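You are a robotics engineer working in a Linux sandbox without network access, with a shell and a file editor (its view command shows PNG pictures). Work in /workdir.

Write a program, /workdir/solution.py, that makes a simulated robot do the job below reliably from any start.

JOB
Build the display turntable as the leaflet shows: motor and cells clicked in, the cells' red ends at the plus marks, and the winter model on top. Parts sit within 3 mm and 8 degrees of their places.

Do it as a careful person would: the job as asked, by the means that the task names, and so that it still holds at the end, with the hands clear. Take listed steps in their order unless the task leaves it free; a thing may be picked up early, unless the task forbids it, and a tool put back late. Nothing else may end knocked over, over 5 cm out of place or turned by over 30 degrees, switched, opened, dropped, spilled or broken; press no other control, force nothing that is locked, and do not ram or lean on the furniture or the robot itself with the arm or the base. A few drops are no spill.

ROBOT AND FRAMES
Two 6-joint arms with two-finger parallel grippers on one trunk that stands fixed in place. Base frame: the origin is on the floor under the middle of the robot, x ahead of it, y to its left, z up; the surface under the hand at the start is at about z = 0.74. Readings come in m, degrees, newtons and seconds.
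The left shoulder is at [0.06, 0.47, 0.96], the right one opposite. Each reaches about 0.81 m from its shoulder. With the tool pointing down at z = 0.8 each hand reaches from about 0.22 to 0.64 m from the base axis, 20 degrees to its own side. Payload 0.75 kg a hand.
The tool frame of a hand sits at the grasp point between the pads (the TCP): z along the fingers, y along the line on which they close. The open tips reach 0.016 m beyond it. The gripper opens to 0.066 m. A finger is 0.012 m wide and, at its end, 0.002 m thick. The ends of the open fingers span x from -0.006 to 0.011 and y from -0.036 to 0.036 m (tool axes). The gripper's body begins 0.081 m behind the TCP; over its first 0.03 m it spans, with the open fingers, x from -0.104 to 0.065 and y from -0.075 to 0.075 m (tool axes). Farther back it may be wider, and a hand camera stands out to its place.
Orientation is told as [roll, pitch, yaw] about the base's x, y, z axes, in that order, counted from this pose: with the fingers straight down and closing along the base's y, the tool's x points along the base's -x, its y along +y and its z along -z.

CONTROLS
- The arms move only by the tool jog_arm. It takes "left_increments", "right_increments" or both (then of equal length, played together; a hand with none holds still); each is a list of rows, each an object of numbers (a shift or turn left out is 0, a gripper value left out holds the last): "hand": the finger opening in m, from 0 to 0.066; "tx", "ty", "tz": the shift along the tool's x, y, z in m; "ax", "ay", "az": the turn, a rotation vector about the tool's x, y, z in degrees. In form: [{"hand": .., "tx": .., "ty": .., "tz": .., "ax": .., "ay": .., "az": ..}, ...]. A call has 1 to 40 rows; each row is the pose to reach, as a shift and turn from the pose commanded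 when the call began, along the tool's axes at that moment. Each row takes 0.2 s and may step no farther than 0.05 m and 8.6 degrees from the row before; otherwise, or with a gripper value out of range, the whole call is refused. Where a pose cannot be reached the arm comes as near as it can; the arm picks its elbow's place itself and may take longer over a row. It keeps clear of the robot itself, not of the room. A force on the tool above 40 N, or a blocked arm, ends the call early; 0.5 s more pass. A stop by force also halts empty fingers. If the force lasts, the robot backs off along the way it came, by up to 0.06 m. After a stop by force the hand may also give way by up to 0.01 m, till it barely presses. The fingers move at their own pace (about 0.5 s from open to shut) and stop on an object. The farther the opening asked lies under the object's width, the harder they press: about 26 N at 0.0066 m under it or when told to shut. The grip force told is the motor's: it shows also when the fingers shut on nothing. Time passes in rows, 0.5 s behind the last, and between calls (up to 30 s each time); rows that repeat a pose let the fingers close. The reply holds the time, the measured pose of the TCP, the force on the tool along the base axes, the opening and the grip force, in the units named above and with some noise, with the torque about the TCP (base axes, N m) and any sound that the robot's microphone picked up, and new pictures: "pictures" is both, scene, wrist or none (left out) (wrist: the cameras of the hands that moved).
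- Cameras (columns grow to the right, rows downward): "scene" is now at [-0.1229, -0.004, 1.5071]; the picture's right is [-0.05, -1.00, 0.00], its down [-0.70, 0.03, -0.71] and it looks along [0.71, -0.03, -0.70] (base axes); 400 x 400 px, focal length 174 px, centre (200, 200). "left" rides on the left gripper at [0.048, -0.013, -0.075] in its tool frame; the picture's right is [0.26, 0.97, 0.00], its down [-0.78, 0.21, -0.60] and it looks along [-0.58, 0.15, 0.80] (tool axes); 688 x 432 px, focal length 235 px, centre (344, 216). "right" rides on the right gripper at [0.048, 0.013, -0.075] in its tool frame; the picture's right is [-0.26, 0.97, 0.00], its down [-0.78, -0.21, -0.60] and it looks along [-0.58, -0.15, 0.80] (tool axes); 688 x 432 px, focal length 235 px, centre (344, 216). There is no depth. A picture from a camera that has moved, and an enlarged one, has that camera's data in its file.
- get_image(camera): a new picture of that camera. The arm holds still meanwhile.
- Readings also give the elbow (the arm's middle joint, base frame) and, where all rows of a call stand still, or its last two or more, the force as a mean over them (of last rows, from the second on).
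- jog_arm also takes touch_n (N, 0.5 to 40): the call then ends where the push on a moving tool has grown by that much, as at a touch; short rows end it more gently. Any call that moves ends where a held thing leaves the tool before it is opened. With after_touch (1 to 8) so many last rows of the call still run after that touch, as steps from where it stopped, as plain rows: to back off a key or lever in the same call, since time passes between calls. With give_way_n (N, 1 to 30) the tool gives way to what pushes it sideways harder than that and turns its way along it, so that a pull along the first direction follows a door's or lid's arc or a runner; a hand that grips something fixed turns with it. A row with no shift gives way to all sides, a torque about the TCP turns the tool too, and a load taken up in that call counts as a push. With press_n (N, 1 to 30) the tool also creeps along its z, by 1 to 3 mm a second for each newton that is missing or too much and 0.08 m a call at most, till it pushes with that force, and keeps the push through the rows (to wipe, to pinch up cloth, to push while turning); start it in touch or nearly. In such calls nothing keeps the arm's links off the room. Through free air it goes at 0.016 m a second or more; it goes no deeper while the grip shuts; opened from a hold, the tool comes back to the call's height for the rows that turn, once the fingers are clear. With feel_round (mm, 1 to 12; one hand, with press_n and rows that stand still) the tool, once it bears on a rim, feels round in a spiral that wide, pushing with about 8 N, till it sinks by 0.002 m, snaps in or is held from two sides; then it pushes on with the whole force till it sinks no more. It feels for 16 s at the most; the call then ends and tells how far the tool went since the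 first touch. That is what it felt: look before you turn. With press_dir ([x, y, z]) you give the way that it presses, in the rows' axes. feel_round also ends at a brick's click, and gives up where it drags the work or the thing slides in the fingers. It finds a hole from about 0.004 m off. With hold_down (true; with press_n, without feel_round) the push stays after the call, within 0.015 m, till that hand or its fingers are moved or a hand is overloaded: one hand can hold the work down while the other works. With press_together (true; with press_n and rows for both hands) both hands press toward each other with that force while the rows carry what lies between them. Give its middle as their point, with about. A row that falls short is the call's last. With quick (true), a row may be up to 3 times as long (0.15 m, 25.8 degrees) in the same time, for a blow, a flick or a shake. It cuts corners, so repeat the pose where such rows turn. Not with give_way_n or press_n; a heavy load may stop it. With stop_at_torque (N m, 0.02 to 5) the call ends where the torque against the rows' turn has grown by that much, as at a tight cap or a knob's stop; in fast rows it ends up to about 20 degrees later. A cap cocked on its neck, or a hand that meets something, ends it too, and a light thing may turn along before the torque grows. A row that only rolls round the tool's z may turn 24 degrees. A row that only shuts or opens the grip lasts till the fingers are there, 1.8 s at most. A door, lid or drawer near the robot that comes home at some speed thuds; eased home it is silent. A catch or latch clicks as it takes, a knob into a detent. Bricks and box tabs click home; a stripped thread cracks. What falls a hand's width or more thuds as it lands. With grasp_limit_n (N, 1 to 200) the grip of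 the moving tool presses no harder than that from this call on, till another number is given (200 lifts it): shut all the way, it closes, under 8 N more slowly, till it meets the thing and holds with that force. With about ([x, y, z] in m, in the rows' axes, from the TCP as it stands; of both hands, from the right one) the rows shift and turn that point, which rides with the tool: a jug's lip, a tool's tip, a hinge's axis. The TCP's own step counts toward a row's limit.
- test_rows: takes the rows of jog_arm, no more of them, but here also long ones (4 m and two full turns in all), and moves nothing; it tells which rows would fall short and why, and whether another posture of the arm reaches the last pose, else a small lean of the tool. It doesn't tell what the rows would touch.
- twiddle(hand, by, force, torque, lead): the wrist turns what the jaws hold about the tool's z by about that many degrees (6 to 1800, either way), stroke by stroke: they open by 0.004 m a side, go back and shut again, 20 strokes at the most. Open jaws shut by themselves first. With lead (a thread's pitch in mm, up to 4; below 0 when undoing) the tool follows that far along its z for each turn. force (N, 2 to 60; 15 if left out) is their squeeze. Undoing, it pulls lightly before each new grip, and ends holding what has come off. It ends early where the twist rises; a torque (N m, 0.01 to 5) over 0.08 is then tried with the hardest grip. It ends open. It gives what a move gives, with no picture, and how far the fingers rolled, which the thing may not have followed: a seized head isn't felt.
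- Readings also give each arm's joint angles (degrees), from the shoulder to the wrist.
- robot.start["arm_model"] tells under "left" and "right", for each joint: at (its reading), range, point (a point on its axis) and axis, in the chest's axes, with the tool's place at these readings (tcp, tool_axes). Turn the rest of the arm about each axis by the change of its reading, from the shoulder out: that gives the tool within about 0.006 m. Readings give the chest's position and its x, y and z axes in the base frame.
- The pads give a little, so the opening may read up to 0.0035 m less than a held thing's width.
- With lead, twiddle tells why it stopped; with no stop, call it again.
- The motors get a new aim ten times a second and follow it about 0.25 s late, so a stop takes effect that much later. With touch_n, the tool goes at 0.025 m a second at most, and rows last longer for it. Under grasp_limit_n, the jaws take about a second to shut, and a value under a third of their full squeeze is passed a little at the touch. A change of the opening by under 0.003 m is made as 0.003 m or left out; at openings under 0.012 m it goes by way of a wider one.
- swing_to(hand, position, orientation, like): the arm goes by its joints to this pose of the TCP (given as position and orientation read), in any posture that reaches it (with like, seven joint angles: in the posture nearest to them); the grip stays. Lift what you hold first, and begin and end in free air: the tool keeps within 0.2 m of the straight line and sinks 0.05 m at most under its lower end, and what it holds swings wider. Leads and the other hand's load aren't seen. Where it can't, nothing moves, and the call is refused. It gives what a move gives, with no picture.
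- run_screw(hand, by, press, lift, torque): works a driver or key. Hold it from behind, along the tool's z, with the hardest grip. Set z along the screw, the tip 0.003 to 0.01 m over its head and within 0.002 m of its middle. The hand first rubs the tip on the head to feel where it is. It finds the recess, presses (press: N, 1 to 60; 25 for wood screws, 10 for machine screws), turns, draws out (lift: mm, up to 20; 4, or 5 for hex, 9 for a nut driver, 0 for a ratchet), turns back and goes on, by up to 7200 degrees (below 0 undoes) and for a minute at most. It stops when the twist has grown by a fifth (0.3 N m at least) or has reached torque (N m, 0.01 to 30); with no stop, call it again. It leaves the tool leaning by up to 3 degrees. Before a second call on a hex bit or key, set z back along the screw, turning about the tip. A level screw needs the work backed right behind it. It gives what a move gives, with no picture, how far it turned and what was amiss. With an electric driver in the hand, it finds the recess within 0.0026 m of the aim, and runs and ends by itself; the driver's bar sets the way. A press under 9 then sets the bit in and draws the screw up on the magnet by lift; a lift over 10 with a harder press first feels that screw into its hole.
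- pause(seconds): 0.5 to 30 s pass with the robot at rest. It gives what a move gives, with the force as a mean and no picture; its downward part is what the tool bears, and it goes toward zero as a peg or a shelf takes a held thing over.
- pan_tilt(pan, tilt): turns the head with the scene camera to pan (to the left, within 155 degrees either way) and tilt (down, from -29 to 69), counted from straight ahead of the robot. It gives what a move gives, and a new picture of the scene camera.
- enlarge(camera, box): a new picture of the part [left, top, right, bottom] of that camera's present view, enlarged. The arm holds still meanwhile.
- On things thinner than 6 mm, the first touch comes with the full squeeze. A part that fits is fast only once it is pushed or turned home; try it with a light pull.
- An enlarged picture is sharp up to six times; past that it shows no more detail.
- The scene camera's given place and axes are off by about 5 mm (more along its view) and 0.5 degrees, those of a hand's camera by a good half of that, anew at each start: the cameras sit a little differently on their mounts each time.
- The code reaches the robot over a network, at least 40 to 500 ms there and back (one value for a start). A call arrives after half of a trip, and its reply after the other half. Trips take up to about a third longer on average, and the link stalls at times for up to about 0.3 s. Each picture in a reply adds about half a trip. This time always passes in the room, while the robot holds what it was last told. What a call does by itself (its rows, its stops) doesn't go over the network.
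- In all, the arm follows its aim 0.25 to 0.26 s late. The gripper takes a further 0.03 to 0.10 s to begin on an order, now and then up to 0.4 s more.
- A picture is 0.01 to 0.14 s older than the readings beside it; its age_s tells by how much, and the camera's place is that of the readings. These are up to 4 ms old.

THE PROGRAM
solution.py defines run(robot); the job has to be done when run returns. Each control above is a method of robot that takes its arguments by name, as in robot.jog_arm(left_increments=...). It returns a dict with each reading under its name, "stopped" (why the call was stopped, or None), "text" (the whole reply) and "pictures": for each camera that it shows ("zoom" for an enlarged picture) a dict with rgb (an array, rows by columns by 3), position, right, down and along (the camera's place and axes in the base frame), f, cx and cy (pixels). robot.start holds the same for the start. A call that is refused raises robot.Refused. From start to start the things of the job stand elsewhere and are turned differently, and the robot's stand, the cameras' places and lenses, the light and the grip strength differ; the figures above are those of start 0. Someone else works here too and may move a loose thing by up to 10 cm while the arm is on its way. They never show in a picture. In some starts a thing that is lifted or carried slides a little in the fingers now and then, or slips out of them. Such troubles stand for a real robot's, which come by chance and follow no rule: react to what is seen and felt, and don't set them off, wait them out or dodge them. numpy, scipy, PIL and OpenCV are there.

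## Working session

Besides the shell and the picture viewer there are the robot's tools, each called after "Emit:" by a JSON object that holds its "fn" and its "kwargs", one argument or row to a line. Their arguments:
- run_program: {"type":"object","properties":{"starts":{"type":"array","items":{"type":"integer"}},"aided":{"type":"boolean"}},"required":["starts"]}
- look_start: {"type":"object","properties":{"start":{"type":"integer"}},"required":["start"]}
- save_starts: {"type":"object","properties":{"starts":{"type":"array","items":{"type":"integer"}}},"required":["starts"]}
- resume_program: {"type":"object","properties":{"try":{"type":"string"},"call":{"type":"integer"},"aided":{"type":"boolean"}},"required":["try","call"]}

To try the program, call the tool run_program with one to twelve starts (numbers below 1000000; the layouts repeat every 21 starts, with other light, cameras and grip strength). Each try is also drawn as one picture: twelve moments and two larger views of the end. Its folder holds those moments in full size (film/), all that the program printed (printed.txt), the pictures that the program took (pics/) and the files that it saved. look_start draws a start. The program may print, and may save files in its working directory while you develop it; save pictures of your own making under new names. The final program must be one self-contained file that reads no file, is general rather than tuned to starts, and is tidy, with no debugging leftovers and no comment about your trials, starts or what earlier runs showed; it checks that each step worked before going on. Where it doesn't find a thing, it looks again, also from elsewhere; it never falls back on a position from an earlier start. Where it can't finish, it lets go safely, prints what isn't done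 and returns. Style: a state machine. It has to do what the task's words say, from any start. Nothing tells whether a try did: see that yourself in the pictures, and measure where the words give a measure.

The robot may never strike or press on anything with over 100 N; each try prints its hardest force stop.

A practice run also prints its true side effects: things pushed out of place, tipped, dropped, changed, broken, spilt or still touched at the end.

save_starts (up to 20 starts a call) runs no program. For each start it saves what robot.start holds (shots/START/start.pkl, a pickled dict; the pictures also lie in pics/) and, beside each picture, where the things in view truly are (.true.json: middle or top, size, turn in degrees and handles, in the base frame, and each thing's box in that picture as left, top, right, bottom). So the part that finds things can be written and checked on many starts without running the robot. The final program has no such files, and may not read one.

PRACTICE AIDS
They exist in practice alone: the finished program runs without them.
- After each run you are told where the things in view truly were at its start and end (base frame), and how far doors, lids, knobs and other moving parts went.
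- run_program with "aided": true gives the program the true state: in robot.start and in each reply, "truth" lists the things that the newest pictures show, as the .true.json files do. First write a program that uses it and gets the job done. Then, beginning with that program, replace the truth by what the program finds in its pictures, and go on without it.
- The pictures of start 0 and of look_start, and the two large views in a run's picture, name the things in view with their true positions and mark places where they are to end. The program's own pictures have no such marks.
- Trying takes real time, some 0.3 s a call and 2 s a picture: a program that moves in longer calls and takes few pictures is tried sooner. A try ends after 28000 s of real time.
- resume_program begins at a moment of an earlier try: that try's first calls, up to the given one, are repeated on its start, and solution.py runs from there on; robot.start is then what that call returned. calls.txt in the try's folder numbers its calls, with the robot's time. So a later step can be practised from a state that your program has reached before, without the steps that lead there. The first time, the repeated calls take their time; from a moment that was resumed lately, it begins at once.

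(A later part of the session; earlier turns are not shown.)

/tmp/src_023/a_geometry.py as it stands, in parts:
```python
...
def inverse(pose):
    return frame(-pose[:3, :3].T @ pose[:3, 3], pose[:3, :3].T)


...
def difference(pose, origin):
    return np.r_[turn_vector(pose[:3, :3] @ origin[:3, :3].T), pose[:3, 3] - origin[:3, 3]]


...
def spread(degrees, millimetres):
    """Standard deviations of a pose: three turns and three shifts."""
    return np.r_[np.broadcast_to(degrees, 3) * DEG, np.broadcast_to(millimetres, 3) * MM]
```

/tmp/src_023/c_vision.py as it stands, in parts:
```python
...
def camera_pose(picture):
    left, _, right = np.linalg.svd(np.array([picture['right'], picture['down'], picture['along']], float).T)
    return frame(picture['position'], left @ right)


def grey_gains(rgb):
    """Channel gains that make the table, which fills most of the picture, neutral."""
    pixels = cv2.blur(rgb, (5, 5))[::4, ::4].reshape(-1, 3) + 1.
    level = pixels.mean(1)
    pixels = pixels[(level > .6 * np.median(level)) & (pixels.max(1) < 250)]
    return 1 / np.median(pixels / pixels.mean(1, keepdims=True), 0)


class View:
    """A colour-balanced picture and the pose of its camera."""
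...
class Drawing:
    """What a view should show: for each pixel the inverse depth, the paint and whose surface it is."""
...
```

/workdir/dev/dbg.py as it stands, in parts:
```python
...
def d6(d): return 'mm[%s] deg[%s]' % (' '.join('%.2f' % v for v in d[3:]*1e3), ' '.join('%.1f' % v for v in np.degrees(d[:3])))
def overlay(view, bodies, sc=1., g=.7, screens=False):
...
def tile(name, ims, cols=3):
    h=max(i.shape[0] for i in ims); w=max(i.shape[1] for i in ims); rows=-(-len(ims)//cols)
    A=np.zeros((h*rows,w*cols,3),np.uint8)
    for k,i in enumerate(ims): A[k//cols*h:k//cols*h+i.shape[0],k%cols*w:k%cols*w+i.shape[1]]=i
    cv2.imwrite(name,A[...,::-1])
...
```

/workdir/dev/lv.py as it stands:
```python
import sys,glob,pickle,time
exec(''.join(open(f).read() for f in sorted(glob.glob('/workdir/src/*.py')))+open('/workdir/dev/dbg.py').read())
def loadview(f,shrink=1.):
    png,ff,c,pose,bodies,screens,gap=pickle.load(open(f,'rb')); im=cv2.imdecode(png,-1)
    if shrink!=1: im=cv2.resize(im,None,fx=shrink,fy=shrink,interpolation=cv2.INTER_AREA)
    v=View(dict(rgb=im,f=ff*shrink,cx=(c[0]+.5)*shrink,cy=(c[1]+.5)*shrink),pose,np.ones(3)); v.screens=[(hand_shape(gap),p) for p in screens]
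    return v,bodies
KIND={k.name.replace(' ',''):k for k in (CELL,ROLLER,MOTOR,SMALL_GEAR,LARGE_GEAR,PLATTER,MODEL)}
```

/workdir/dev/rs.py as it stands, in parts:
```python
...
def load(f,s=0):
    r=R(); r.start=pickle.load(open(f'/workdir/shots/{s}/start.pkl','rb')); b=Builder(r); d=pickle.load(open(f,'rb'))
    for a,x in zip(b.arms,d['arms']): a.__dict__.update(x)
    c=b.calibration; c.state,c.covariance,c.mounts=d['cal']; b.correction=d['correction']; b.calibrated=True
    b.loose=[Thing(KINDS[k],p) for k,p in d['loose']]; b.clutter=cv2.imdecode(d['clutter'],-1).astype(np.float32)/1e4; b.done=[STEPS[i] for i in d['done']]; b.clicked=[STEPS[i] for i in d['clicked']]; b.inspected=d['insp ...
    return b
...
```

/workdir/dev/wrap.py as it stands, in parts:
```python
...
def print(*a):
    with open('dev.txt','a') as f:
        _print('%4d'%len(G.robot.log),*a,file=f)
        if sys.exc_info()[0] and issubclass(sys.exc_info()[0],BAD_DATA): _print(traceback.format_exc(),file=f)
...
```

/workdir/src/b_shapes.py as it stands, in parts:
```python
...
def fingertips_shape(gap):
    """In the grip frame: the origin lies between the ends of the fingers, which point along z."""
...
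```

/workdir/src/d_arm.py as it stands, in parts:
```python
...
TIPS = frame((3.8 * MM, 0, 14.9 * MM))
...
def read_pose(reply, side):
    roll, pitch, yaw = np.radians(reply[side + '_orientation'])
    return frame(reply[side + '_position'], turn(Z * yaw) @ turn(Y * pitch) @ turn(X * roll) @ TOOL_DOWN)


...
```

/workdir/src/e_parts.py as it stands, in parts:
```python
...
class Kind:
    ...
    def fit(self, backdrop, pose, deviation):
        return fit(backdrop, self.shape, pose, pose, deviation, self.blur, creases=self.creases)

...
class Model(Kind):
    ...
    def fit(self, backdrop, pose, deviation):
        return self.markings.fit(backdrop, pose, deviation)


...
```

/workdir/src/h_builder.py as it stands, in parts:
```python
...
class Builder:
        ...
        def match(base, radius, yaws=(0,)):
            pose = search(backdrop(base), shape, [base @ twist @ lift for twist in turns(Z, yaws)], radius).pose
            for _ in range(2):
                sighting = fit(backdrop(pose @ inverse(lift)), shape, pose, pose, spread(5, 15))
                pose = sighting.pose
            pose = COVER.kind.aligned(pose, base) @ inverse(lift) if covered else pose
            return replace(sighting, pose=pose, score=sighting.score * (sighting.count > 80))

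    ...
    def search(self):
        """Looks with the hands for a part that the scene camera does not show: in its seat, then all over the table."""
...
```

Emit:
{"fn": "run_program", "kwargs": {
  "starts": [105,114,301,302,303,304,305,306,307,308,309,310],
  "aided": true
}}

```text
start 105: the program ran to its end; ended at 1078 s after 619 calls; force stops 0; side effects: none; picture: runs/025_start105/film.png
truly, at the start (base frame, m): turntable base middle [0.557, 0.032, 0.768], turned -91.0 degrees; small gear middle [0.569, 0.177, 0.746], turned 102.0 degrees; large gear middle [0.676, 0.297, 0.746], turned -86.0 degrees; orange roller middle [0.42, 0.108, 0.749], turned 151.0 degrees; turntable platter middle [0.447, -0.248, 0.758], turned 16.0 degrees; mounted winter model middle [0.46, -0.432, 0.766], turned -118.0 degrees; small motor middle [0.377, 0.027, 0.752], turned -135.0 degrees; green cell middle [0.459, 0.186, 0.747], turned -166.0 degrees; green cell middle [0.36, 0.119, 0.747], turned 4.0 degrees; cell rest middle [0.496, 0.285, 0.745], turned -90.0 degrees; roller rest middle [0.606, 0.285, 0.744], turned -90.0 degrees
truly, at the end (base frame, m): turntable base middle [0.343, 0.045, 0.768], turned 2.0 degrees; small gear middle [0.569, 0.177, 0.746], turned 102.0 degrees; large gear middle [0.773, 0.286, 0.746], turned -71.0 degrees; orange roller middle [0.386, 0.197, 0.749], turned 136.0 degrees; turntable platter middle [0.447, -0.248, 0.758], turned 16.0 degrees; mounted winter model middle [0.46, -0.432, 0.766], turned -118.0 degrees; small motor middle [0.284, 0.077, 0.76], turned -105.0 degrees; green cell middle [0.344, 0.016, 0.757], turned 2.0 degrees; model tool chest middle [0.221, 0.69, 0.748], turned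 -80.0 degrees; turret shell middle [0.306, 0.708, 0.752], turned -84.0 degrees; cell rest middle [0.496, 0.285, 0.745], turned -90.0 degrees

start 114: the program ran to its end; ended at 1374 s after 719 calls; force stops 0; side effects: none; picture: runs/025_start114/film.png
truly, at the start (base frame, m): turntable base middle [0.574, -0.04, 0.768], turned -91.0 degrees; small gear middle [0.411, -0.062, 0.746], turned -25.0 degrees; large gear middle [0.658, 0.12, 0.746], turned -146.0 degrees; orange roller middle [0.544, 0.127, 0.749], turned 27.0 degrees; orange roller middle [0.478, 0.165, 0.749], turned -165.0 degrees; orange roller middle [0.443, 0.051, 0.749], turned 84.0 degrees; turntable platter middle [0.566, -0.266, 0.758], turned -168.0 degrees; mounted winter model middle [0.422, -0.463, 0.766], turned -26.0 degrees; small motor middle [0.332, 0.001, 0.752], turned 61.0 degrees; green cell middle [0.456, 0.211, 0.747], turned 5.0 degrees; green cell middle [0.336, 0.064, 0.747], turned -30.0 degrees; cell rest middle [0.496, 0.285, 0.745], turned -90.0 degrees; roller rest middle [0.606, 0.285, 0.744], turned -90.0 degrees
truly, at the end (base frame, m): turntable base middle [0.324, 0.036, 0.768], turned -120.0 degrees; small gear middle [0.266, -0.086, 0.746], turned -24.0 degrees; large gear middle [0.658, 0.12, 0.746], turned -146.0 degrees; orange roller middle [0.478, 0.165, 0.749], turned -165.0 degrees; orange roller middle [0.424, 0.162, 0.749], turned -44.0 degrees; turntable platter middle [0.566, -0.266, 0.758], turned -168.0 degrees; mounted winter model middle [0.422, -0.463, 0.766], turned -26.0 degrees; small motor middle [0.276, 0.145, 0.752], turned 45.0 degrees; green cell middle [0.299, 0.05, 0.758], turned -120.0 degrees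; green cell middle [0.273, 0.065, 0.757], turned -120.0 degrees; model tool chest middle [0.221, 0.69, 0.748], turned -80.0 degrees; turret shell middle [0.306, 0.708, 0.752], turned -84.0 degrees; cell rest middle [0.496, 0.285, 0.745], turned -90.0 degrees; model gun middle [0.388, 0.787, 0.746], turned -87.0 degrees

start 301: the program ran to its end; ended at 1560 s after 727 calls; force stops 0; side effects: none; picture: runs/025_start301/film.png
truly, at the start (base frame, m): turntable base middle [0.375, -0.073, 0.768], turned 96.0 degrees; small gear middle [0.512, -0.105, 0.746], turned -170.0 degrees; large gear middle [0.659, 0.179, 0.746], turned 0.0 degrees; orange roller middle [0.544, -0.047, 0.749], turned 174.0 degrees; orange roller middle [0.434, 0.162, 0.749], turned -68.0 degrees; turntable platter middle [0.59, -0.264, 0.758], turned -178.0 degrees; mounted winter model middle [0.567, -0.473, 0.766], turned 3.0 degrees; small motor middle [0.58, 0.157, 0.752], turned -82.0 degrees; green cell middle [0.398, 0.402, 0.747], turned -147.0 degrees; green cell middle [0.443, 0.277, 0.747], turned -105.0 degrees; cell rest middle [0.511, 0.291, 0.745], turned -76.0 degrees; roller rest middle [0.606, 0.285, 0.744], turned -90.0 degrees
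truly, at the end (base frame, m): turntable base middle [0.336, 0.037, 0.768], turned 103.0 degrees; small gear middle [0.512, -0.105, 0.746], turned -170.0 degrees; large gear middle [0.659, 0.179, 0.746], turned 0.0 degrees; orange roller middle [0.285, 0.147, 0.749], turned 62.0 degrees; turntable platter middle [0.59, -0.264, 0.758], turned -178.0 degrees; mounted winter model middle [0.567, -0.473, 0.766], turned 3.0 degrees; small motor middle [0.295, -0.02, 0.76], turned -98.0 degrees; green cell middle [0.365, 0.043, 0.757], turned 102.0 degrees; green cell middle [0.394, 0.05, 0.757], turned 102.0 degrees; model fuel can middle [0.291, 0.62, 0.751], turned -75.0 degrees; model fuel can middle [0.221, 0.62, 0.751], turned -105.0 degrees; model tool chest middle [0.221, 0.69, 0.748], turned -80.0 degrees; turret shell middle [0.306, 0.708, 0.752], turned -84.0 degrees; model aerial middle [0.466, 0.63, 0.776], turned -90.0 degrees; cell rest middle [0.511, 0.291, 0.745], turned -76.0 degrees; model gun middle [0.388, 0.787, 0.746], turned -87.0 degrees

start 302: the program ran to its end; ended at 1495 s after 847 calls; force stops 0; side effects: none; picture: runs/025_start302/film.png
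truly, at the start (base frame, m): turntable base middle [0.545, -0.035, 0.768], turned -173.0 degrees; small gear middle [0.463, 0.206, 0.746], turned -141.0 degrees; large gear middle [0.63, 0.136, 0.746], turned 149.0 degrees; orange roller middle [0.733, 0.31, 0.749], turned -149.0 degrees; orange roller middle [0.529, 0.1, 0.749], turned 165.0 degrees; orange roller middle [0.656, 0.413, 0.749], turned 57.0 degrees; turntable platter middle [0.528, -0.269, 0.758], turned -16.0 degrees; mounted winter model middle [0.593, -0.45, 0.766], turned 76.0 degrees; small motor middle [0.472, 0.109, 0.752], turned 1.0 degrees; green cell middle [0.396, 0.232, 0.747], turned -31.0 degrees; cell rest middle [0.546, 0.285, 0.745], turned -90.0 degrees
truly, at the end (base frame, m): turntable base middle [0.338, 0.021, 0.768], turned 144.0 degrees; small gear middle [0.345, -0.026, 0.772], turned -176.0 degrees; large gear middle [0.337, 0.02, 0.772], turned 164.0 degrees; orange roller middle [0.295, -0.039, 0.775], turned -127.0 degrees; turntable platter middle [0.528, -0.269, 0.758], turned -16.0 degrees; mounted winter model middle [0.593, -0.45, 0.766], turned 76.0 degrees; small motor middle [0.364, -0.041, 0.76], turned -21.0 degrees; model tool chest middle [0.271, 0.69, 0.748], turned -80.0 degrees; turret shell middle [0.356, 0.708, 0.752], turned -84.0 degrees

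start 303: the program ran to its end; ended at 1332 s after 899 calls; force stops 0; side effects: none; picture: runs/025_start303/film.png
truly, at the start (base frame, m): turntable base middle [0.574, -0.04, 0.768], turned -91.0 degrees; small gear middle [0.411, -0.062, 0.746], turned -25.0 degrees; large gear middle [0.658, 0.12, 0.746], turned -146.0 degrees; orange roller middle [0.544, 0.127, 0.749], turned 27.0 degrees; orange roller middle [0.478, 0.165, 0.749], turned -165.0 degrees; orange roller middle [0.443, 0.051, 0.749], turned 84.0 degrees; turntable platter middle [0.566, -0.266, 0.758], turned -168.0 degrees; mounted winter model middle [0.422, -0.463, 0.766], turned -26.0 degrees; small motor middle [0.332, 0.001, 0.752], turned 61.0 degrees; green cell middle [0.456, 0.211, 0.747], turned 5.0 degrees; green cell middle [0.336, 0.064, 0.747], turned -30.0 degrees; cell rest middle [0.496, 0.285, 0.745], turned -90.0 degrees; roller rest middle [0.606, 0.285, 0.744], turned -90.0 degrees
truly, at the end (base frame, m): turntable base middle [0.334, 0.041, 0.768], turned -105.0 degrees; orange roller middle [0.713, 0.027, 0.749], turned 35.0 degrees; turntable platter middle [0.335, 0.041, 0.784], turned -150.0 degrees; mounted winter model middle [0.321, 0.045, 0.812], turned -106.0 degrees; green cell middle [0.306, 0.049, 0.757], turned -105.0 degrees; green cell middle [0.277, 0.057, 0.757], turned -105.0 degrees; model fuel can middle [0.291, 0.62, 0.751], turned -75.0 degrees; model fuel can middle [0.221, 0.62, 0.751], turned -105.0 degrees; model tool chest middle [0.221, 0.69, 0.748], turned -80.0 degrees; turret shell middle [0.306, 0.708, 0.752], turned -84.0 degrees; cell rest middle [0.496, 0.285, 0.745], turned -90.0 degrees; model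 gun middle [0.388, 0.787, 0.746], turned -87.0 degrees

start 304: the program ran to its end; ended at 1272 s after 792 calls; force stops 0; side effects: none; picture: runs/025_start304/film.png
truly, at the start (base frame, m): turntable base middle [0.567, -0.014, 0.768], turned -88.0 degrees; small gear middle [0.522, 0.137, 0.746], turned 101.0 degrees; large gear middle [0.286, -0.008, 0.746], turned 134.0 degrees; orange roller middle [0.58, 0.186, 0.749], turned 85.0 degrees; orange roller middle [0.387, 0.168, 0.749], turned -142.0 degrees; turntable platter middle [0.573, -0.261, 0.758], turned 1.0 degrees; mounted winter model middle [0.402, -0.394, 0.766], turned 146.0 degrees; green cell middle [0.533, 0.353, 0.747], turned -64.0 degrees; green cell middle [0.32, 0.185, 0.747], turned -103.0 degrees; cell rest middle [0.496, 0.285, 0.745], turned -90.0 degrees; roller rest middle [0.606, 0.285, 0.744], turned -90.0 degrees; turntable leaflet middle [0.797, -0.075, 0.873], turned -92.0 degrees
truly, at the end (base frame, m): turntable base middle [0.325, 0.04, 0.768], turned -134.0 degrees; small gear middle [0.372, 0.041, 0.772], turned 148.0 degrees; large gear middle [0.326, 0.039, 0.772], turned -92.0 degrees; orange roller middle [0.342, 0.11, 0.775], turned 76.0 degrees; orange roller middle [0.331, 0.092, 0.757], turned -117.0 degrees; orange roller middle [0.402, 0.04, 0.757], turned -30.0 degrees; turntable platter middle [0.573, -0.261, 0.758], turned 1.0 degrees; mounted winter model middle [0.402, -0.394, 0.766], turned 146.0 degrees; small motor middle [0.389, 0.058, 0.76], turned -79.0 degrees; green cell middle [0.282, 0.081, 0.757], turned -134.0 degrees; green cell middle [0.304, 0.06, 0.757], turned -134.0 degrees; model tool chest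 middle [0.221, 0.69, 0.748], turned -80.0 degrees; turret shell middle [0.306, 0.708, 0.752], turned -84.0 degrees; cell rest middle [0.496, 0.285, 0.745], turned -90.0 degrees

start 305: the program ran to its end; ended at 761 s after 549 calls; force stops 0; side effects: none; picture: runs/025_start305/film.png
truly, at the start (base frame, m): turntable base middle [0.388, -0.035, 0.768], turned -178.0 degrees; small gear middle [0.565, 0.391, 0.746], turned -43.0 degrees; large gear middle [0.603, 0.113, 0.746], turned -93.0 degrees; orange roller middle [0.723, 0.268, 0.749], turned -85.0 degrees; orange roller middle [0.629, 0.036, 0.749], turned 85.0 degrees; turntable platter middle [0.481, -0.272, 0.758], turned 8.0 degrees; mounted winter model middle [0.532, -0.466, 0.766], turned 38.0 degrees; small motor middle [0.493, 0.179, 0.752], turned -148.0 degrees; green cell middle [0.412, 0.345, 0.747], turned -144.0 degrees; green cell middle [0.347, 0.184, 0.747], turned -21.0 degrees; cell rest middle [0.496, 0.285, 0.745], turned -90.0 degrees; roller rest middle [0.606, 0.285, 0.744], turned -90.0 degrees
truly, at the end (base frame, m): turntable base middle [0.365, 0.033, 0.768], turned -179.0 degrees; small gear middle [0.407, -0.022, 0.763], turned -127.0 degrees; large gear middle [0.365, 0.032, 0.772], turned -76.0 degrees; orange roller middle [0.52, 0.075, 0.749], turned -148.0 degrees; orange roller middle [0.629, 0.036, 0.749], turned 85.0 degrees; turntable platter middle [0.481, -0.272, 0.758], turned 8.0 degrees; mounted winter model middle [0.532, -0.466, 0.766], turned 38.0 degrees; small motor middle [0.423, 0.0, 0.76], turned -146.0 degrees; green cell middle [0.363, 0.092, 0.757], turned -179.0 degrees; green cell middle [0.364, 0.062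, 0.757], turned -179.0 degrees; model tool chest middle [0.221, 0.69, 0.748], turned -80.0 degrees; turret shell middle [0.306, 0.708, 0.752], turned -84.0 degrees; cell rest middle [0.496, 0.285, 0.745], turned -90.0 degrees; model gun middle [0.388, 0.787, 0.746], turned -87.0 degrees

start 306: the program ran to its end; ended at 1044 s after 551 calls; force stops 0; side effects: none; picture: runs/025_start306/film.png
truly, at the start (base frame, m): turntable base middle [0.384, -0.024, 0.768], turned -129.0 degrees; small gear middle [0.56, -0.015, 0.746], turned 26.0 degrees; large gear middle [0.75, 0.394, 0.746], turned -27.0 degrees; orange roller middle [0.565, 0.037, 0.749], turned -135.0 degrees; orange roller middle [0.629, 0.45, 0.749], turned 99.0 degrees; orange roller middle [0.68, 0.239, 0.749], turned -29.0 degrees; turntable platter middle [0.518, -0.267, 0.758], turned -88.0 degrees; mounted winter model middle [0.532, -0.442, 0.766], turned -60.0 degrees; small motor middle [0.409, 0.145, 0.752], turned 22.0 degrees; cell rest middle [0.496, 0.285, 0.745], turned -90.0 degrees; roller rest middle [0.606, 0.285, 0.744], turned -90.0 degrees; model fuel can middle [0.291, 0.62, 0.751], turned -75.0 degrees; model aerial middle [0.466, 0.63, 0.776], turned -90.0 degrees; model fuel can middle [0.221, 0.62, 0.751], turned -105.0 degrees
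truly, at the end (base frame, m): turntable base middle [0.338, 0.036, 0.768], turned -116.0 degrees; small gear middle [0.56, -0.015, 0.746], turned 26.0 degrees; large gear middle [0.792, 0.411, 0.746], turned -52.0 degrees; turntable platter middle [0.518, -0.267, 0.758], turned -88.0 degrees; mounted winter model middle [0.532, -0.442, 0.766], turned -60.0 degrees; small motor middle [0.394, 0.072, 0.76], turned -9.0 degrees; model tool chest middle [0.221, 0.69, 0.748], turned -80.0 degrees; turret shell middle [0.306, 0.708, 0.752], turned -84.0 degrees; cell rest middle [0.496, 0.285, 0.745], turned -90.0 degrees; model gun middle [0.388, 0.787, 0.746], turned -87.0 degrees

start 307: the program ran to its end; ended at 9491 s after 6107 calls; force stops 0; side effects: none; picture: runs/025_start307/film.png
truly, at the start (base frame, m): turntable base middle [0.518, -0.046, 0.768], turned -174.0 degrees; small gear middle [0.706, 0.359, 0.746], turned -45.0 degrees; large gear middle [0.369, 0.223, 0.746], turned -136.0 degrees; orange roller middle [0.653, -0.056, 0.749], turned 29.0 degrees; orange roller middle [0.457, 0.177, 0.749], turned 144.0 degrees; orange roller middle [0.321, 0.006, 0.749], turned 12.0 degrees; turntable platter middle [0.585, -0.264, 0.758], turned -85.0 degrees; mounted winter model middle [0.56, -0.461, 0.766], turned 179.0 degrees; small motor middle [0.451, 0.111, 0.752], turned -3.0 degrees; green cell middle [0.557, 0.231, 0.747], turned -36.0 degrees; green cell middle [0.587, 0.14, 0.747], turned 124.0 degrees; cell rest middle [0.496, 0.285, 0.745], turned -90.0 degrees; roller rest middle [0.606, 0.285, 0.744], turned -90.0 degrees
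truly, at the end (base frame, m): turntable base middle [0.338, 0.036, 0.768], turned 160.0 degrees; small gear middle [0.706, 0.359, 0.746], turned -45.0 degrees; large gear middle [0.289, 0.239, 0.746], turned -151.0 degrees; orange roller middle [0.653, -0.056, 0.749], turned 29.0 degrees; orange roller middle [0.298, 0.168, 0.749], turned 150.0 degrees; turntable platter middle [0.585, -0.264, 0.758], turned -85.0 degrees; mounted winter model middle [0.56, -0.461, 0.766], turned 179.0 degrees; small motor middle [0.457, 0.134, 0.752], turned 53.0 degrees; green cell middle [0.348, 0.064, 0.757], turned 161.0 degrees; green cell middle [0.358, 0.092, 0.757], turned 161.0 degrees; model tool chest middle [0.221, 0.69, 0.748], turned -80.0 degrees; turret shell middle [0.306, 0.708, 0.752], turned -84.0 degrees; cell rest middle [0.496, 0.285, 0.745], turned -90.0 degrees; model gun middle [0.388, 0.787, 0.746], turned -87.0 degrees

start 308: the program ran to its end; ended at 2870 s after 1075 calls; force stops 0; side effects: none; picture: runs/025_start308/film.png
truly, at the start (base frame, m): turntable base middle [0.579, -0.025, 0.768], turned 178.0 degrees; small gear middle [0.363, 0.205, 0.746], turned -149.0 degrees; large gear middle [0.443, 0.132, 0.746], turned -148.0 degrees; orange roller middle [0.592, 0.108, 0.749], turned -19.0 degrees; orange roller middle [0.451, -0.066, 0.749], turned 131.0 degrees; orange roller middle [0.731, 0.292, 0.749], turned 130.0 degrees; turntable platter middle [0.482, -0.276, 0.758], turned -176.0 degrees; mounted winter model middle [0.706, -0.356, 0.766], turned -12.0 degrees; small motor middle [0.545, 0.171, 0.752], turned -85.0 degrees; green cell middle [0.362, 0.316, 0.747], turned 8.0 degrees; green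 cell middle [0.554, 0.262, 0.747], turned 86.0 degrees; cell rest middle [0.496, 0.285, 0.745], turned -90.0 degrees; roller rest middle [0.606, 0.285, 0.744], turned -90.0 degrees
truly, at the end (base frame, m): turntable base middle [0.339, 0.04, 0.768], turned 166.0 degrees; small gear middle [0.363, 0.205, 0.746], turned -149.0 degrees; large gear middle [0.441, 0.184, 0.746], turned -148.0 degrees; orange roller middle [0.592, 0.108, 0.749], turned -19.0 degrees; turntable platter middle [0.482, -0.276, 0.758], turned -176.0 degrees; mounted winter model middle [0.706, -0.356, 0.766], turned -12.0 degrees; small motor middle [0.525, 0.144, 0.752], turned 2.0 degrees; green cell middle [0.346, 0.068, 0.757], turned 167.0 degrees; model tool chest middle [0.221, 0.69, 0.748], turned -80.0 degrees; turret shell middle [0.306, 0.708, 0.752], turned -84.0 degrees; model aerial middle [0.466, 0.63, 0.776], turned -90.0 degrees; cell rest middle [0.496, 0.285, 0.745], turned -90.0 degrees; model gun middle [0.388, 0.787, 0.746], turned -87.0 degrees

start 309: the program ran to its end; ended at 4787 s after 1748 calls; force stops 0; side effects: none; picture: runs/025_start309/film.png
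truly, at the start (base frame, m): turntable base middle [0.569, -0.038, 0.768], turned 168.0 degrees; small gear middle [0.416, 0.152, 0.746], turned 9.0 degrees; large gear middle [0.512, 0.156, 0.746], turned 150.0 degrees; orange roller middle [0.389, 0.212, 0.749], turned -114.0 degrees; orange roller middle [0.426, -0.082, 0.749], turned 15.0 degrees; orange roller middle [0.582, 0.166, 0.749], turned 142.0 degrees; turntable platter middle [0.421, -0.261, 0.758], turned -91.0 degrees; mounted winter model middle [0.586, -0.502, 0.766], turned 179.0 degrees; small motor middle [0.394, 0.089, 0.752], turned -82.0 degrees; green cell middle [0.685, 0.288, 0.747], turned 155.0 degrees; green cell middle [0.679, 0.194, 0.747], turned -178.0 degrees; cell rest middle [0.496, 0.285, 0.745], turned -90.0 degrees
truly, at the end (base frame, m): turntable base middle [0.331, 0.033, 0.768], turned 177.0 degrees; turntable platter middle [0.331, 0.032, 0.784], turned -63.0 degrees; mounted winter model middle [0.636, -0.37, 0.766], turned -12.0 degrees; model tool chest middle [0.221, 0.69, 0.748], turned -80.0 degrees; turret shell middle [0.306, 0.708, 0.752], turned -84.0 degrees; cell rest middle [0.496, 0.285, 0.745], turned -90.0 degrees; model gun middle [0.388, 0.787, 0.746], turned -87.0 degrees

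start 310: the program ran to its end; ended at 1136 s after 559 calls; force stops 0; side effects: none; picture: runs/025_start310/film.png
truly, at the start (base frame, m): turntable base middle [0.576, -0.02, 0.768], turned 94.0 degrees; small gear middle [0.438, 0.123, 0.746], turned 70.0 degrees; large gear middle [0.568, 0.171, 0.746], turned 8.0 degrees; orange roller middle [0.561, 0.238, 0.749], turned 82.0 degrees; orange roller middle [0.452, 0.4, 0.749], turned -88.0 degrees; orange roller middle [0.724, 0.353, 0.749], turned -90.0 degrees; turntable platter middle [0.48, -0.295, 0.758], turned -140.0 degrees; mounted winter model middle [0.436, -0.512, 0.766], turned -144.0 degrees; small motor middle [0.38, 0.063, 0.752], turned -4.0 degrees; green cell middle [0.556, 0.329, 0.747], turned 43.0 degrees; green cell middle [0.387, 0.219, 0.747], turned -36.0 degrees; cell rest middle [0.496, 0.285, 0.745], turned -90.0 degrees; roller rest middle [0.606, 0.285, 0.744], turned -90.0 degrees
truly, at the end (base frame, m): turntable base middle [0.576, -0.02, 0.768], turned 94.0 degrees; small gear middle [0.438, 0.123, 0.746], turned 70.0 degrees; large gear middle [0.568, 0.171, 0.746], turned 8.0 degrees; orange roller middle [0.561, 0.238, 0.749], turned 82.0 degrees; orange roller middle [0.452, 0.4, 0.749], turned -88.0 degrees; turntable platter middle [0.48, -0.295, 0.758], turned -140.0 degrees; mounted winter model middle [0.436, -0.512, 0.766], turned -144.0 degrees; small motor middle [0.38, 0.063, 0.752], turned -4.0 degrees; green cell middle [0.556, 0.329, 0.747], turned 43.0 degrees; green cell middle [0.387, 0.219, 0.747], turned -36.0 degrees; model fuel can middle [0.291, 0.62, 0.751], turned -75.0 degrees; model tool chest middle [0.221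, 0.69, 0.748], turned -80.0 degrees; turret shell middle [0.306, 0.708, 0.752], turned -84.0 degrees; model aerial middle [0.466, 0.63, 0.776], turned -90.0 degrees; cell rest middle [0.496, 0.285, 0.745], turned -90.0 degrees; model gun middle [0.388, 0.787, 0.746], turned -87.0 degrees
```

```bash
cd /workdir; python3 - <<'E'
import glob,re,collections
for d in sorted(glob.glob('/workdir/runs/025*')):
    L=open(d+'/dev.txt').read().split('\n'); print('==',d[-8:]); seg=collections.OrderedDict(); 
    def flush():
        global seg
        if seg: print('      ',' | '.join('%s x%d'%(k,v) for k,v in list(seg.items())[:5])[:420])
        seg=collections.OrderedDict()
    for l in L:
        t=l[5:].strip()
        if t.startswith('DROP'): flush(); print('  ',l[:60])
        elif t.startswith('TILTED'): k=re.sub(r"[\[\]'()]",'',t)[:70]; seg[k]=seg.get(k,0)+1
        elif 'test drop' in t: pass
        elif re.match(r'[a-z_]+: ',t) or t.startswith(('the ','SEARCH')): k=re.sub(r'(row|t=) ?[\d/]+','',t)[:70]; seg[k]=seg.get(k,0)+1
        elif t.startswith(('END','Not done')): flush(); print('  ',l[:80])
E
```

```text
== start105
     61 DROP cell at [361.39 211.02 740.96]
       grasp: the large gear is not in the fingers x2 | choose: the large gear cannot be taken where it lies x29
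    619 Not done: large gear, small gear, roller, roller, roller, platter, model
    619 END troubles 31 done 3 real 1764
== start114
     89 DROP roller at [428.98 112.78 771.89]
    302 DROP cell at [309.82 144.5  815.42]
    391 DROP motor at [264.71 152.31 788.  ]
       TILTED small motor, 0.276, 0.145, 0.752, 90 x31 | choose: the motor cannot be taken where it lies x31 | SEARCH  x23
    718 Not done: motor, large gear, small gear, roller, roller, roller, platter, m
    719 END troubles 31 done 2 real 2290
== start301
     96 DROP cell at [404.25 398.64 803.49]
    165 DROP cell at [407.81 116.75 809.39]
    265 DROP motor at [359.1    7.2  824.91]
       TILTED small motor, 0.295, -0.02, 0.76, 90 x31 | SEARCH  x30 | choose: the motor cannot be taken where it lies x29 | fetch: the motor is not where it was seen x2
    726 Not done: motor, large gear, small gear, roller, roller, roller, platter, m
    727 END troubles 31 done 2 real 2446
== start302
     92 DROP cell at [422.92 164.19 810.19]
    221 DROP large gear at [609.42 138.81 783.03]
    317 DROP roller at [452.92  59.93 823.95]
       grasp: the fingers do not get down round the roller x2 | grasp: the roller is not in the fingers x4 | fetch: the roller is not where it was seen x1 | choose: the roller cannot be taken where it lies x24
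    847 Not done: roller, roller, platter, model
    847 END troubles 31 done 6 real 2412
== start303
     58 DROP cell at [348.33 179.51 774.15]
       grasp: the small gear is not in the fingers x1
    302 DROP cell at [320.25 132.73 814.74]
    575 DROP roller at [315.47 106.34 804.32]
       fetch: the roller is not where it was seen x2 | SEARCH  x3 | choose: the roller cannot be taken where it lies x2 | grasp: the roller is not where it was seen x1 | carry: the right arm did not arrive: stopped in  (right hand): the hel x1
    845 DROP model at [ 423.85 -453.5   836.96]
    899 END troubles 7 done 10 real 1778
== start304
     60 DROP large gear at [ 270.26 -109.35  753.4 ]
       set_down: the right arm did not arrive: stopped in  (right hand): the  x1
    301 DROP small gear at [521.92 134.34 782.63]
    401 DROP roller at [351.47 111.13 800.65]
       grasp: the roller is not in the fingers x4
    552 DROP roller at [388.35  94.93 796.76]
       choose: the roller cannot be taken where it lies x26
    792 Not done: roller, platter, model
    792 END troubles 31 done 7 real 2243
== start305
       calibrate: the base is not where it was x1
     74 DROP cell at [349.   157.65 814.35]
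    204 DROP large gear at [598.15 113.15 807.58]
    278 DROP small gear at [390.96   1.55 815.33]
       TILTED small gear, 0.407, -0.022, 0.763, 37 x30 | choose: the small gear cannot be taken where it lies x30
    549 Not done: small gear, roller, roller, roller, platter, model
    549 END troubles 31 done 4 real 1776
== start306
     97 DROP cell at [396.28  94.63 818.11]
    174 DROP cell at [375.27 200.27 755.05]
    248 DROP motor at [397.18 128.6  805.94]
       grasp: the large gear is not in the fingers x1 | choose: the large gear cannot be taken where it lies x30
    551 Not done: large gear, small gear, roller, roller, roller, platter, model
    551 END troubles 31 done 3 real 2003
== start307
     57 DROP roller at [259.63 -69.32 789.5 ]
    198 DROP cell at [360.36  94.4  804.51]
    252 DROP motor at [470.52 129.17 800.82]
       TILTED small motor, 0.457, 0.134, 0.752, 90 x25 | fetch: the motor is not where it was seen x2 | choose: the motor cannot be taken where it lies x22 | SEARCH  x16
   6103 Not done: motor, large gear, small gear, roller, roller, roller, platter, m
   6107 END troubles 24 done 2 real 9930
== start308
     59 DROP large gear at [439.93 179.93 754.8 ]
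    225 DROP motor at [545.15 169.69 776.67]
       TILTED small motor, 0.525, 0.144, 0.752, 132 x31 | SEARCH  x28 | search: no motor is found x6 | choose: the motor cannot be taken where it lies x24 | fetch: the motor is not where it was seen x1
   1073 Not done: motor, large gear, small gear, roller, roller, roller, platter, m
   1075 END troubles 31 done 2 real 3512
== start309
     59 DROP roller at [256.46 -81.47 773.06]
    195 DROP cell at [677.35 196.96 774.64]
    406 DROP large gear at [395.34  75.82 823.95]
       TILTED large gear, 0.379, 0.097, 0.77, 5 x1
    541 DROP roller at [585.25 161.82 808.97]
    648 DROP platter at [ 422.16 -261.24  839.38]
    704 DROP model at [ 502.26 -334.8   841.9 ]
       TILTED mounted winter model, 0.636, -0.37, 0.766, 180 x31 | SEARCH  x31 | choose: the model cannot be taken where it lies x21 | grasp: the model is not where it was seen x4 | grasp: the model is not in the fingers x2
   1747 Not done: model
   1748 END troubles 31 done 9 real 5120
== start310
       calibrate: the right fingers are not seen x30 | calibrate: the left fingers are not seen x1
    558 Not done: cell, cell, motor, large gear, small gear, roller, roller, roller
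    559 END troubles 31 done 0 real 2340
```

```bash
cd /workdir; ls runs/025_start310/pics | grep -v json | grep -v zoom | head -12; cat > /tmp/a.py <<'E'
exec(open('/workdir/dev/lv.py').read())
import json,os
from PIL import Image
def pic(f):
    j=json.load(open(f[:-4]+'.json')); j['rgb']=np.array(Image.open(f).convert('RGB')); return j
fs=sorted(glob.glob('/workdir/runs/025_start310/pics/*right.png'))[:4]+sorted(glob.glob('/workdir/runs/025_start310/pics/*left.png'))[:2]
print(fs); print({k:v for k,v in pic(fs[0]).items() if k!='rgb'})
tile('/tmp/m.png',[pic(f)['rgb'] for f in fs],2)
E
python3 /tmp/a.py
```

```text
000_left.png
000_right.png
000_scene.png
006_scene.png
016_left.png
019_right.png
022_right.png
024_right.png
027_scene.png
037_left.png
040_right.png
043_right.png
['/workdir/runs/025_start310/pics/000_right.png', '/workdir/runs/025_start310/pics/019_right.png', '/workdir/runs/025_start310/pics/022_right.png', '/workdir/runs/025_start310/pics/024_right.png', '/workdir/runs/025_start310/pics/000_left.png', '/workdir/runs/025_start310/pics/016_left.png']
{'position': [0.2367, -0.0335, 1.1561], 'right': [0.2511, 0.9679, -0.0154], 'down': [0.7811, -0.1933, 0.5936], 'along': [0.5715, -0.1612, -0.8046], 'f': 234.6, 'cx': 344.0, 'cy': 216.0, 'age_s': 0.048}
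```

View /tmp/m.png

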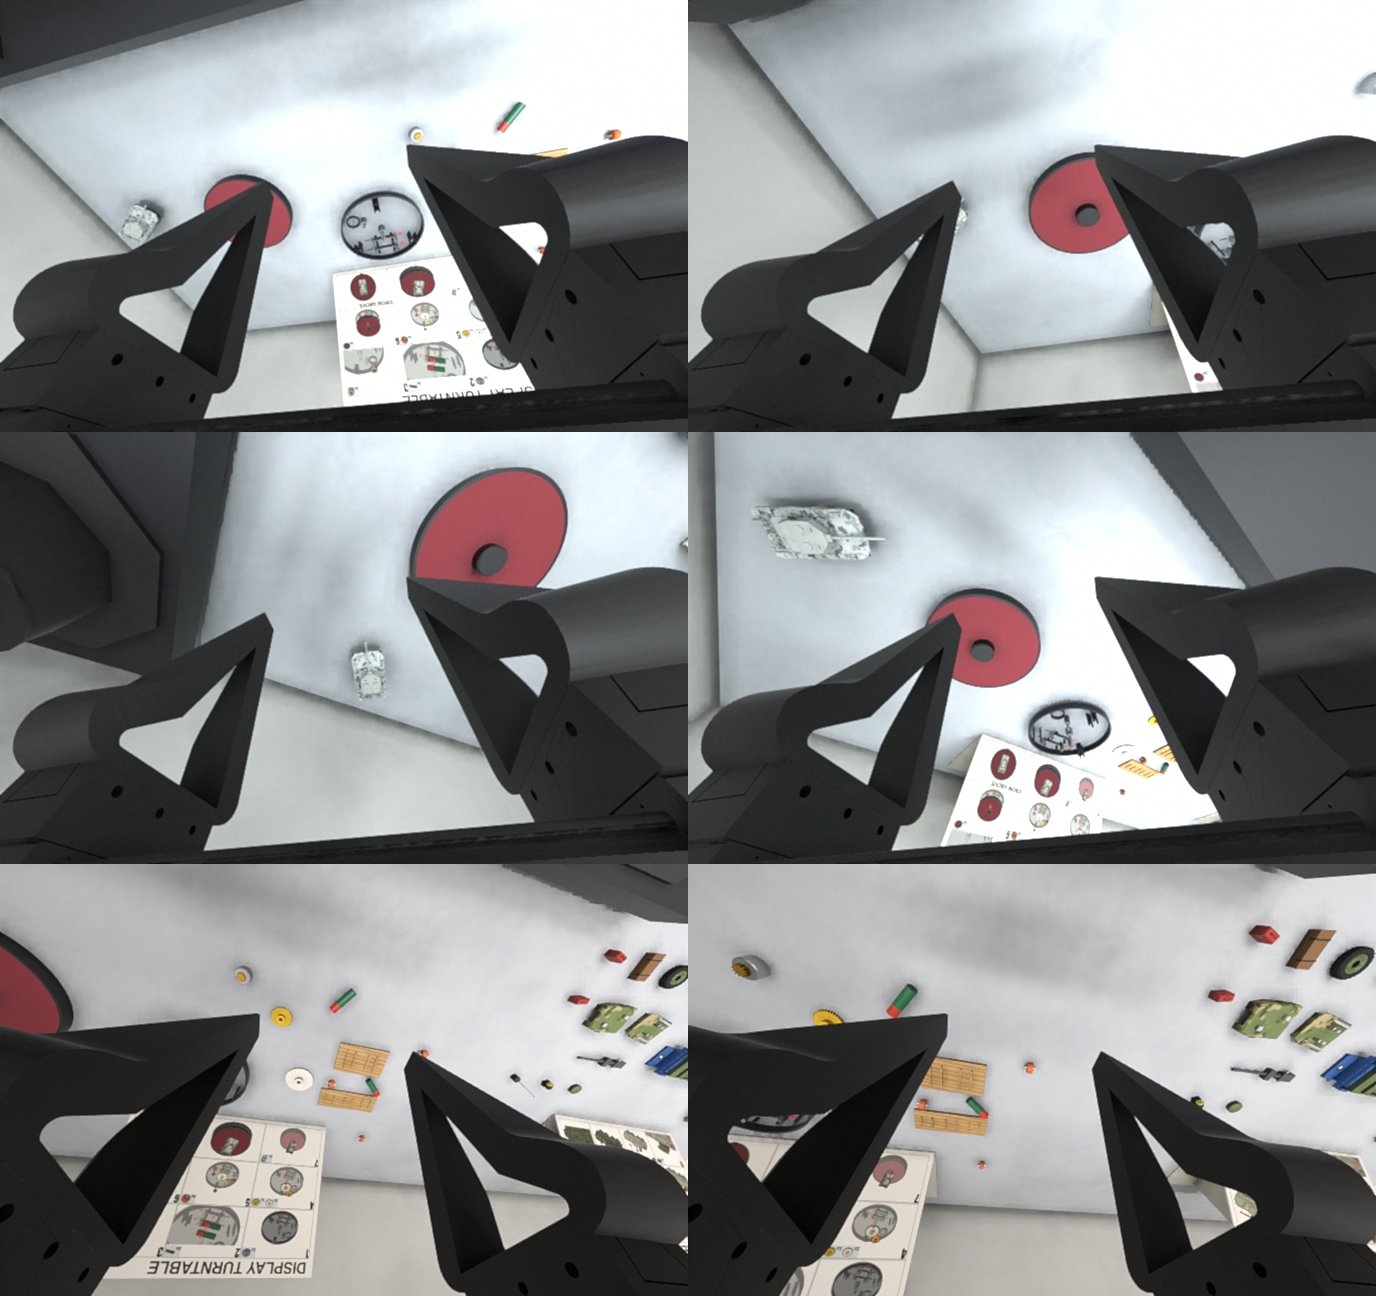

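```bash
cd /workdir; cat > /tmp/f.py <<'E'
exec(open('/workdir/dev/lv.py').read())
import json,os
from PIL import Image
def pic(f):
    j=json.load(open(f[:-4]+'.json')); j['rgb']=np.array(Image.open(f).convert('RGB')); return j
def nominal(run,side):
    L=pickle.load(open(run+'/log.pkl','rb'))
    fs=sorted(glob.glob(run+f'/pics/*{side}.png'))[1]
    n=int(os.path.basename(fs)[:3])
    r=[x[2] for x in L[:n] if side+'_position' in x[2]][-1]
    return inverse(read_pose(r,side))@camera_pose(pic(fs)),r[side+'_finger_gap']
def fingers(run,side,k=1):
    fs=sorted(glob.glob(run+f'/pics/*{side}.png')); p=pic(fs[k]); mount,gap=nominal(run,side)
    view=View(p,np.eye(4),grey_gains(pic(fs[0])['rgb'])); shape=fingertips_shape(gap)
    backdrop,expected=Drawing(view,[]),inverse(mount)@TIPS
    start=search(backdrop,shape,[expected],.012,level=False).pose
    s=fit(backdrop,shape,start,expected,spread(.1,3),reaches=(8,6,4,3,2.5))
    return view,shape,expected,start,s
E
cat > /tmp/a.py <<'E'
exec(open('/tmp/f.py').read())
ims=[]
for k in (1,2,3):
    view,shape,expected,start,s=fingers('/workdir/runs/025_start310','right',k)
    print(s.score,d6(difference(start,expected)),d6(difference(s.pose,expected)))
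    if k<3: ims+= [overlay(view,[(shape,p)],2.)[200:620,400:1100] for p in (expected,s.pose)]
tile('/tmp/m.png',ims,2)
R=[]
for run in sorted(glob.glob('/workdir/runs/02[345]*')):
    for side in ('left','right'):
        try: view,shape,expected,start,s=fingers(run,side)
        except Exception as e: continue
        R.append([s.score,*difference(s.pose,expected)[3:]*1e3])
R=np.array(R); print(np.sort(R[:,0])[:16],R.mean(0),R.std(0))
E
python3 /tmp/a.py
```

```text
0.2556390977443609 mm[11.71 -11.71 0.00] deg[0.0 0.0 0.0] mm[11.71 -12.07 -2.17] deg[-0.0 -0.0 -0.0]
0.20270270270270271 mm[-11.71 -3.35 0.00] deg[0.0 0.0 0.0] mm[-13.36 -2.14 -1.96] deg[0.0 -0.0 0.0]
0.10236220472440945 mm[-11.71 -9.20 0.00] deg[0.0 0.0 0.0] mm[-11.61 -5.62 -6.03] deg[0.0 0.0 0.0]
[0. 0. 0. 0. 0. 0. 0. 0. 0. 0. 0. 0. 0. 0. 0. 0.] [ 0.06  0.11 -0.25 -0.12] [0.1  2.57 2.85 2.13]
```

View /tmp/m.png

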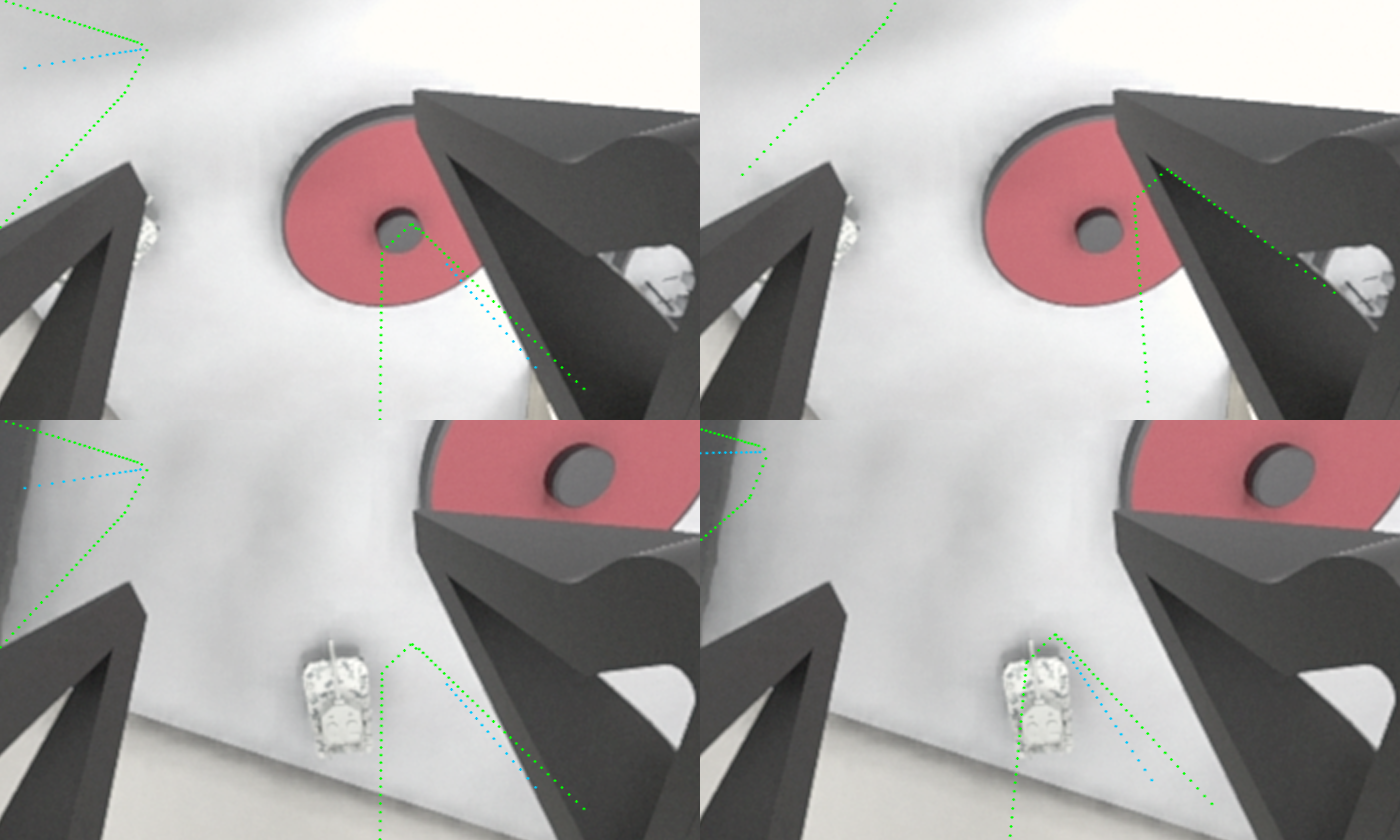

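```bash
cd /workdir; head -24 runs/025_start310/calls.txt | cut -c1-150; python3 - <<'E'
import pickle,glob,numpy as np
np.set_printoptions(suppress=True,precision=4)
for r in ('301','302','305'):
    d=pickle.load(open(sorted(glob.glob(f'/workdir/runs/025_start{r}/state*.pkl'))[0],'rb'))
    print(d['arms'][1]['nominal_mount'][:3].ravel())
E
```

```text
1 0.9 s swing_to
2 4.0 s jog_arm
3 5.0 s swing_to
4 8.9 s jog_arm
5 10.2 s pan_tilt
6 10.6 s enlarge
7 11.0 s enlarge
8 11.4 s enlarge
9 11.8 s enlarge
10 12.1 s enlarge
11 12.5 s enlarge
12 12.9 s enlarge
13 29.0 s jog_arm
14 29.2 s get_image
15 31.3 s jog_arm
16 33.3 s jog_arm
17 33.5 s get_image
18 36.0 s jog_arm
19 36.2 s get_image
20 40.4 s jog_arm
21 40.5 s get_image
22 43.9 s jog_arm
23 45.1 s pan_tilt
24 45.5 s enlarge
[-0.2551 -0.7759 -0.577   0.049   0.9669 -0.2044 -0.1526  0.0129  0.0005
 -0.5968  0.8024 -0.0755]
[-0.2557 -0.7764 -0.5761  0.0483  0.9668 -0.2061 -0.1513  0.0115 -0.0012
 -0.5957  0.8032 -0.0759]
[-0.2556 -0.7749 -0.5781  0.049   0.9668 -0.2043 -0.1535  0.0122  0.0009
 -0.5982  0.8014 -0.0757]
```

```bash
cd /workdir; python3 - <<'E'
s=open('/tmp/f.py').read()
s=s.replace("""    n=int(os.path.basename(fs)[:3])
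    r=[x[2] for x in L[:n] if side+'_position' in x[2]][-1]
""","""    n=[i for i,x in enumerate(L) if x[0]=='get_image' and x[1]['camera']==side][0]
    r=[x[2] for x in L[:n] if side+'_position' in x[2]][-1]
""")
open('/tmp/f.py','w').write(s)
E
python3 /tmp/a.py
```

```text
0.6542553191489362 mm[-0.85 -0.85 0.00] deg[0.0 0.0 0.0] mm[-0.16 -0.32 -0.10] deg[0.1 -0.1 0.2]
0.968944099378882 mm[-0.85 -0.85 0.00] deg[0.0 0.0 0.0] mm[-2.23 -2.94 7.85] deg[0.1 -0.0 0.0]
0.9938650306748467 mm[-0.85 -0.85 0.00] deg[0.0 0.0 0.0] mm[-2.12 -2.81 7.65] deg[0.1 -0.0 0.1]
[0.65 0.65 0.67 0.79 0.95 0.98 0.98 0.98 0.98 0.98 0.98 0.98 0.98 0.98 0.98 0.99] [ 0.98 -0.07  0.62 -0.23] [0.07 2.03 2.16 2.86]
```

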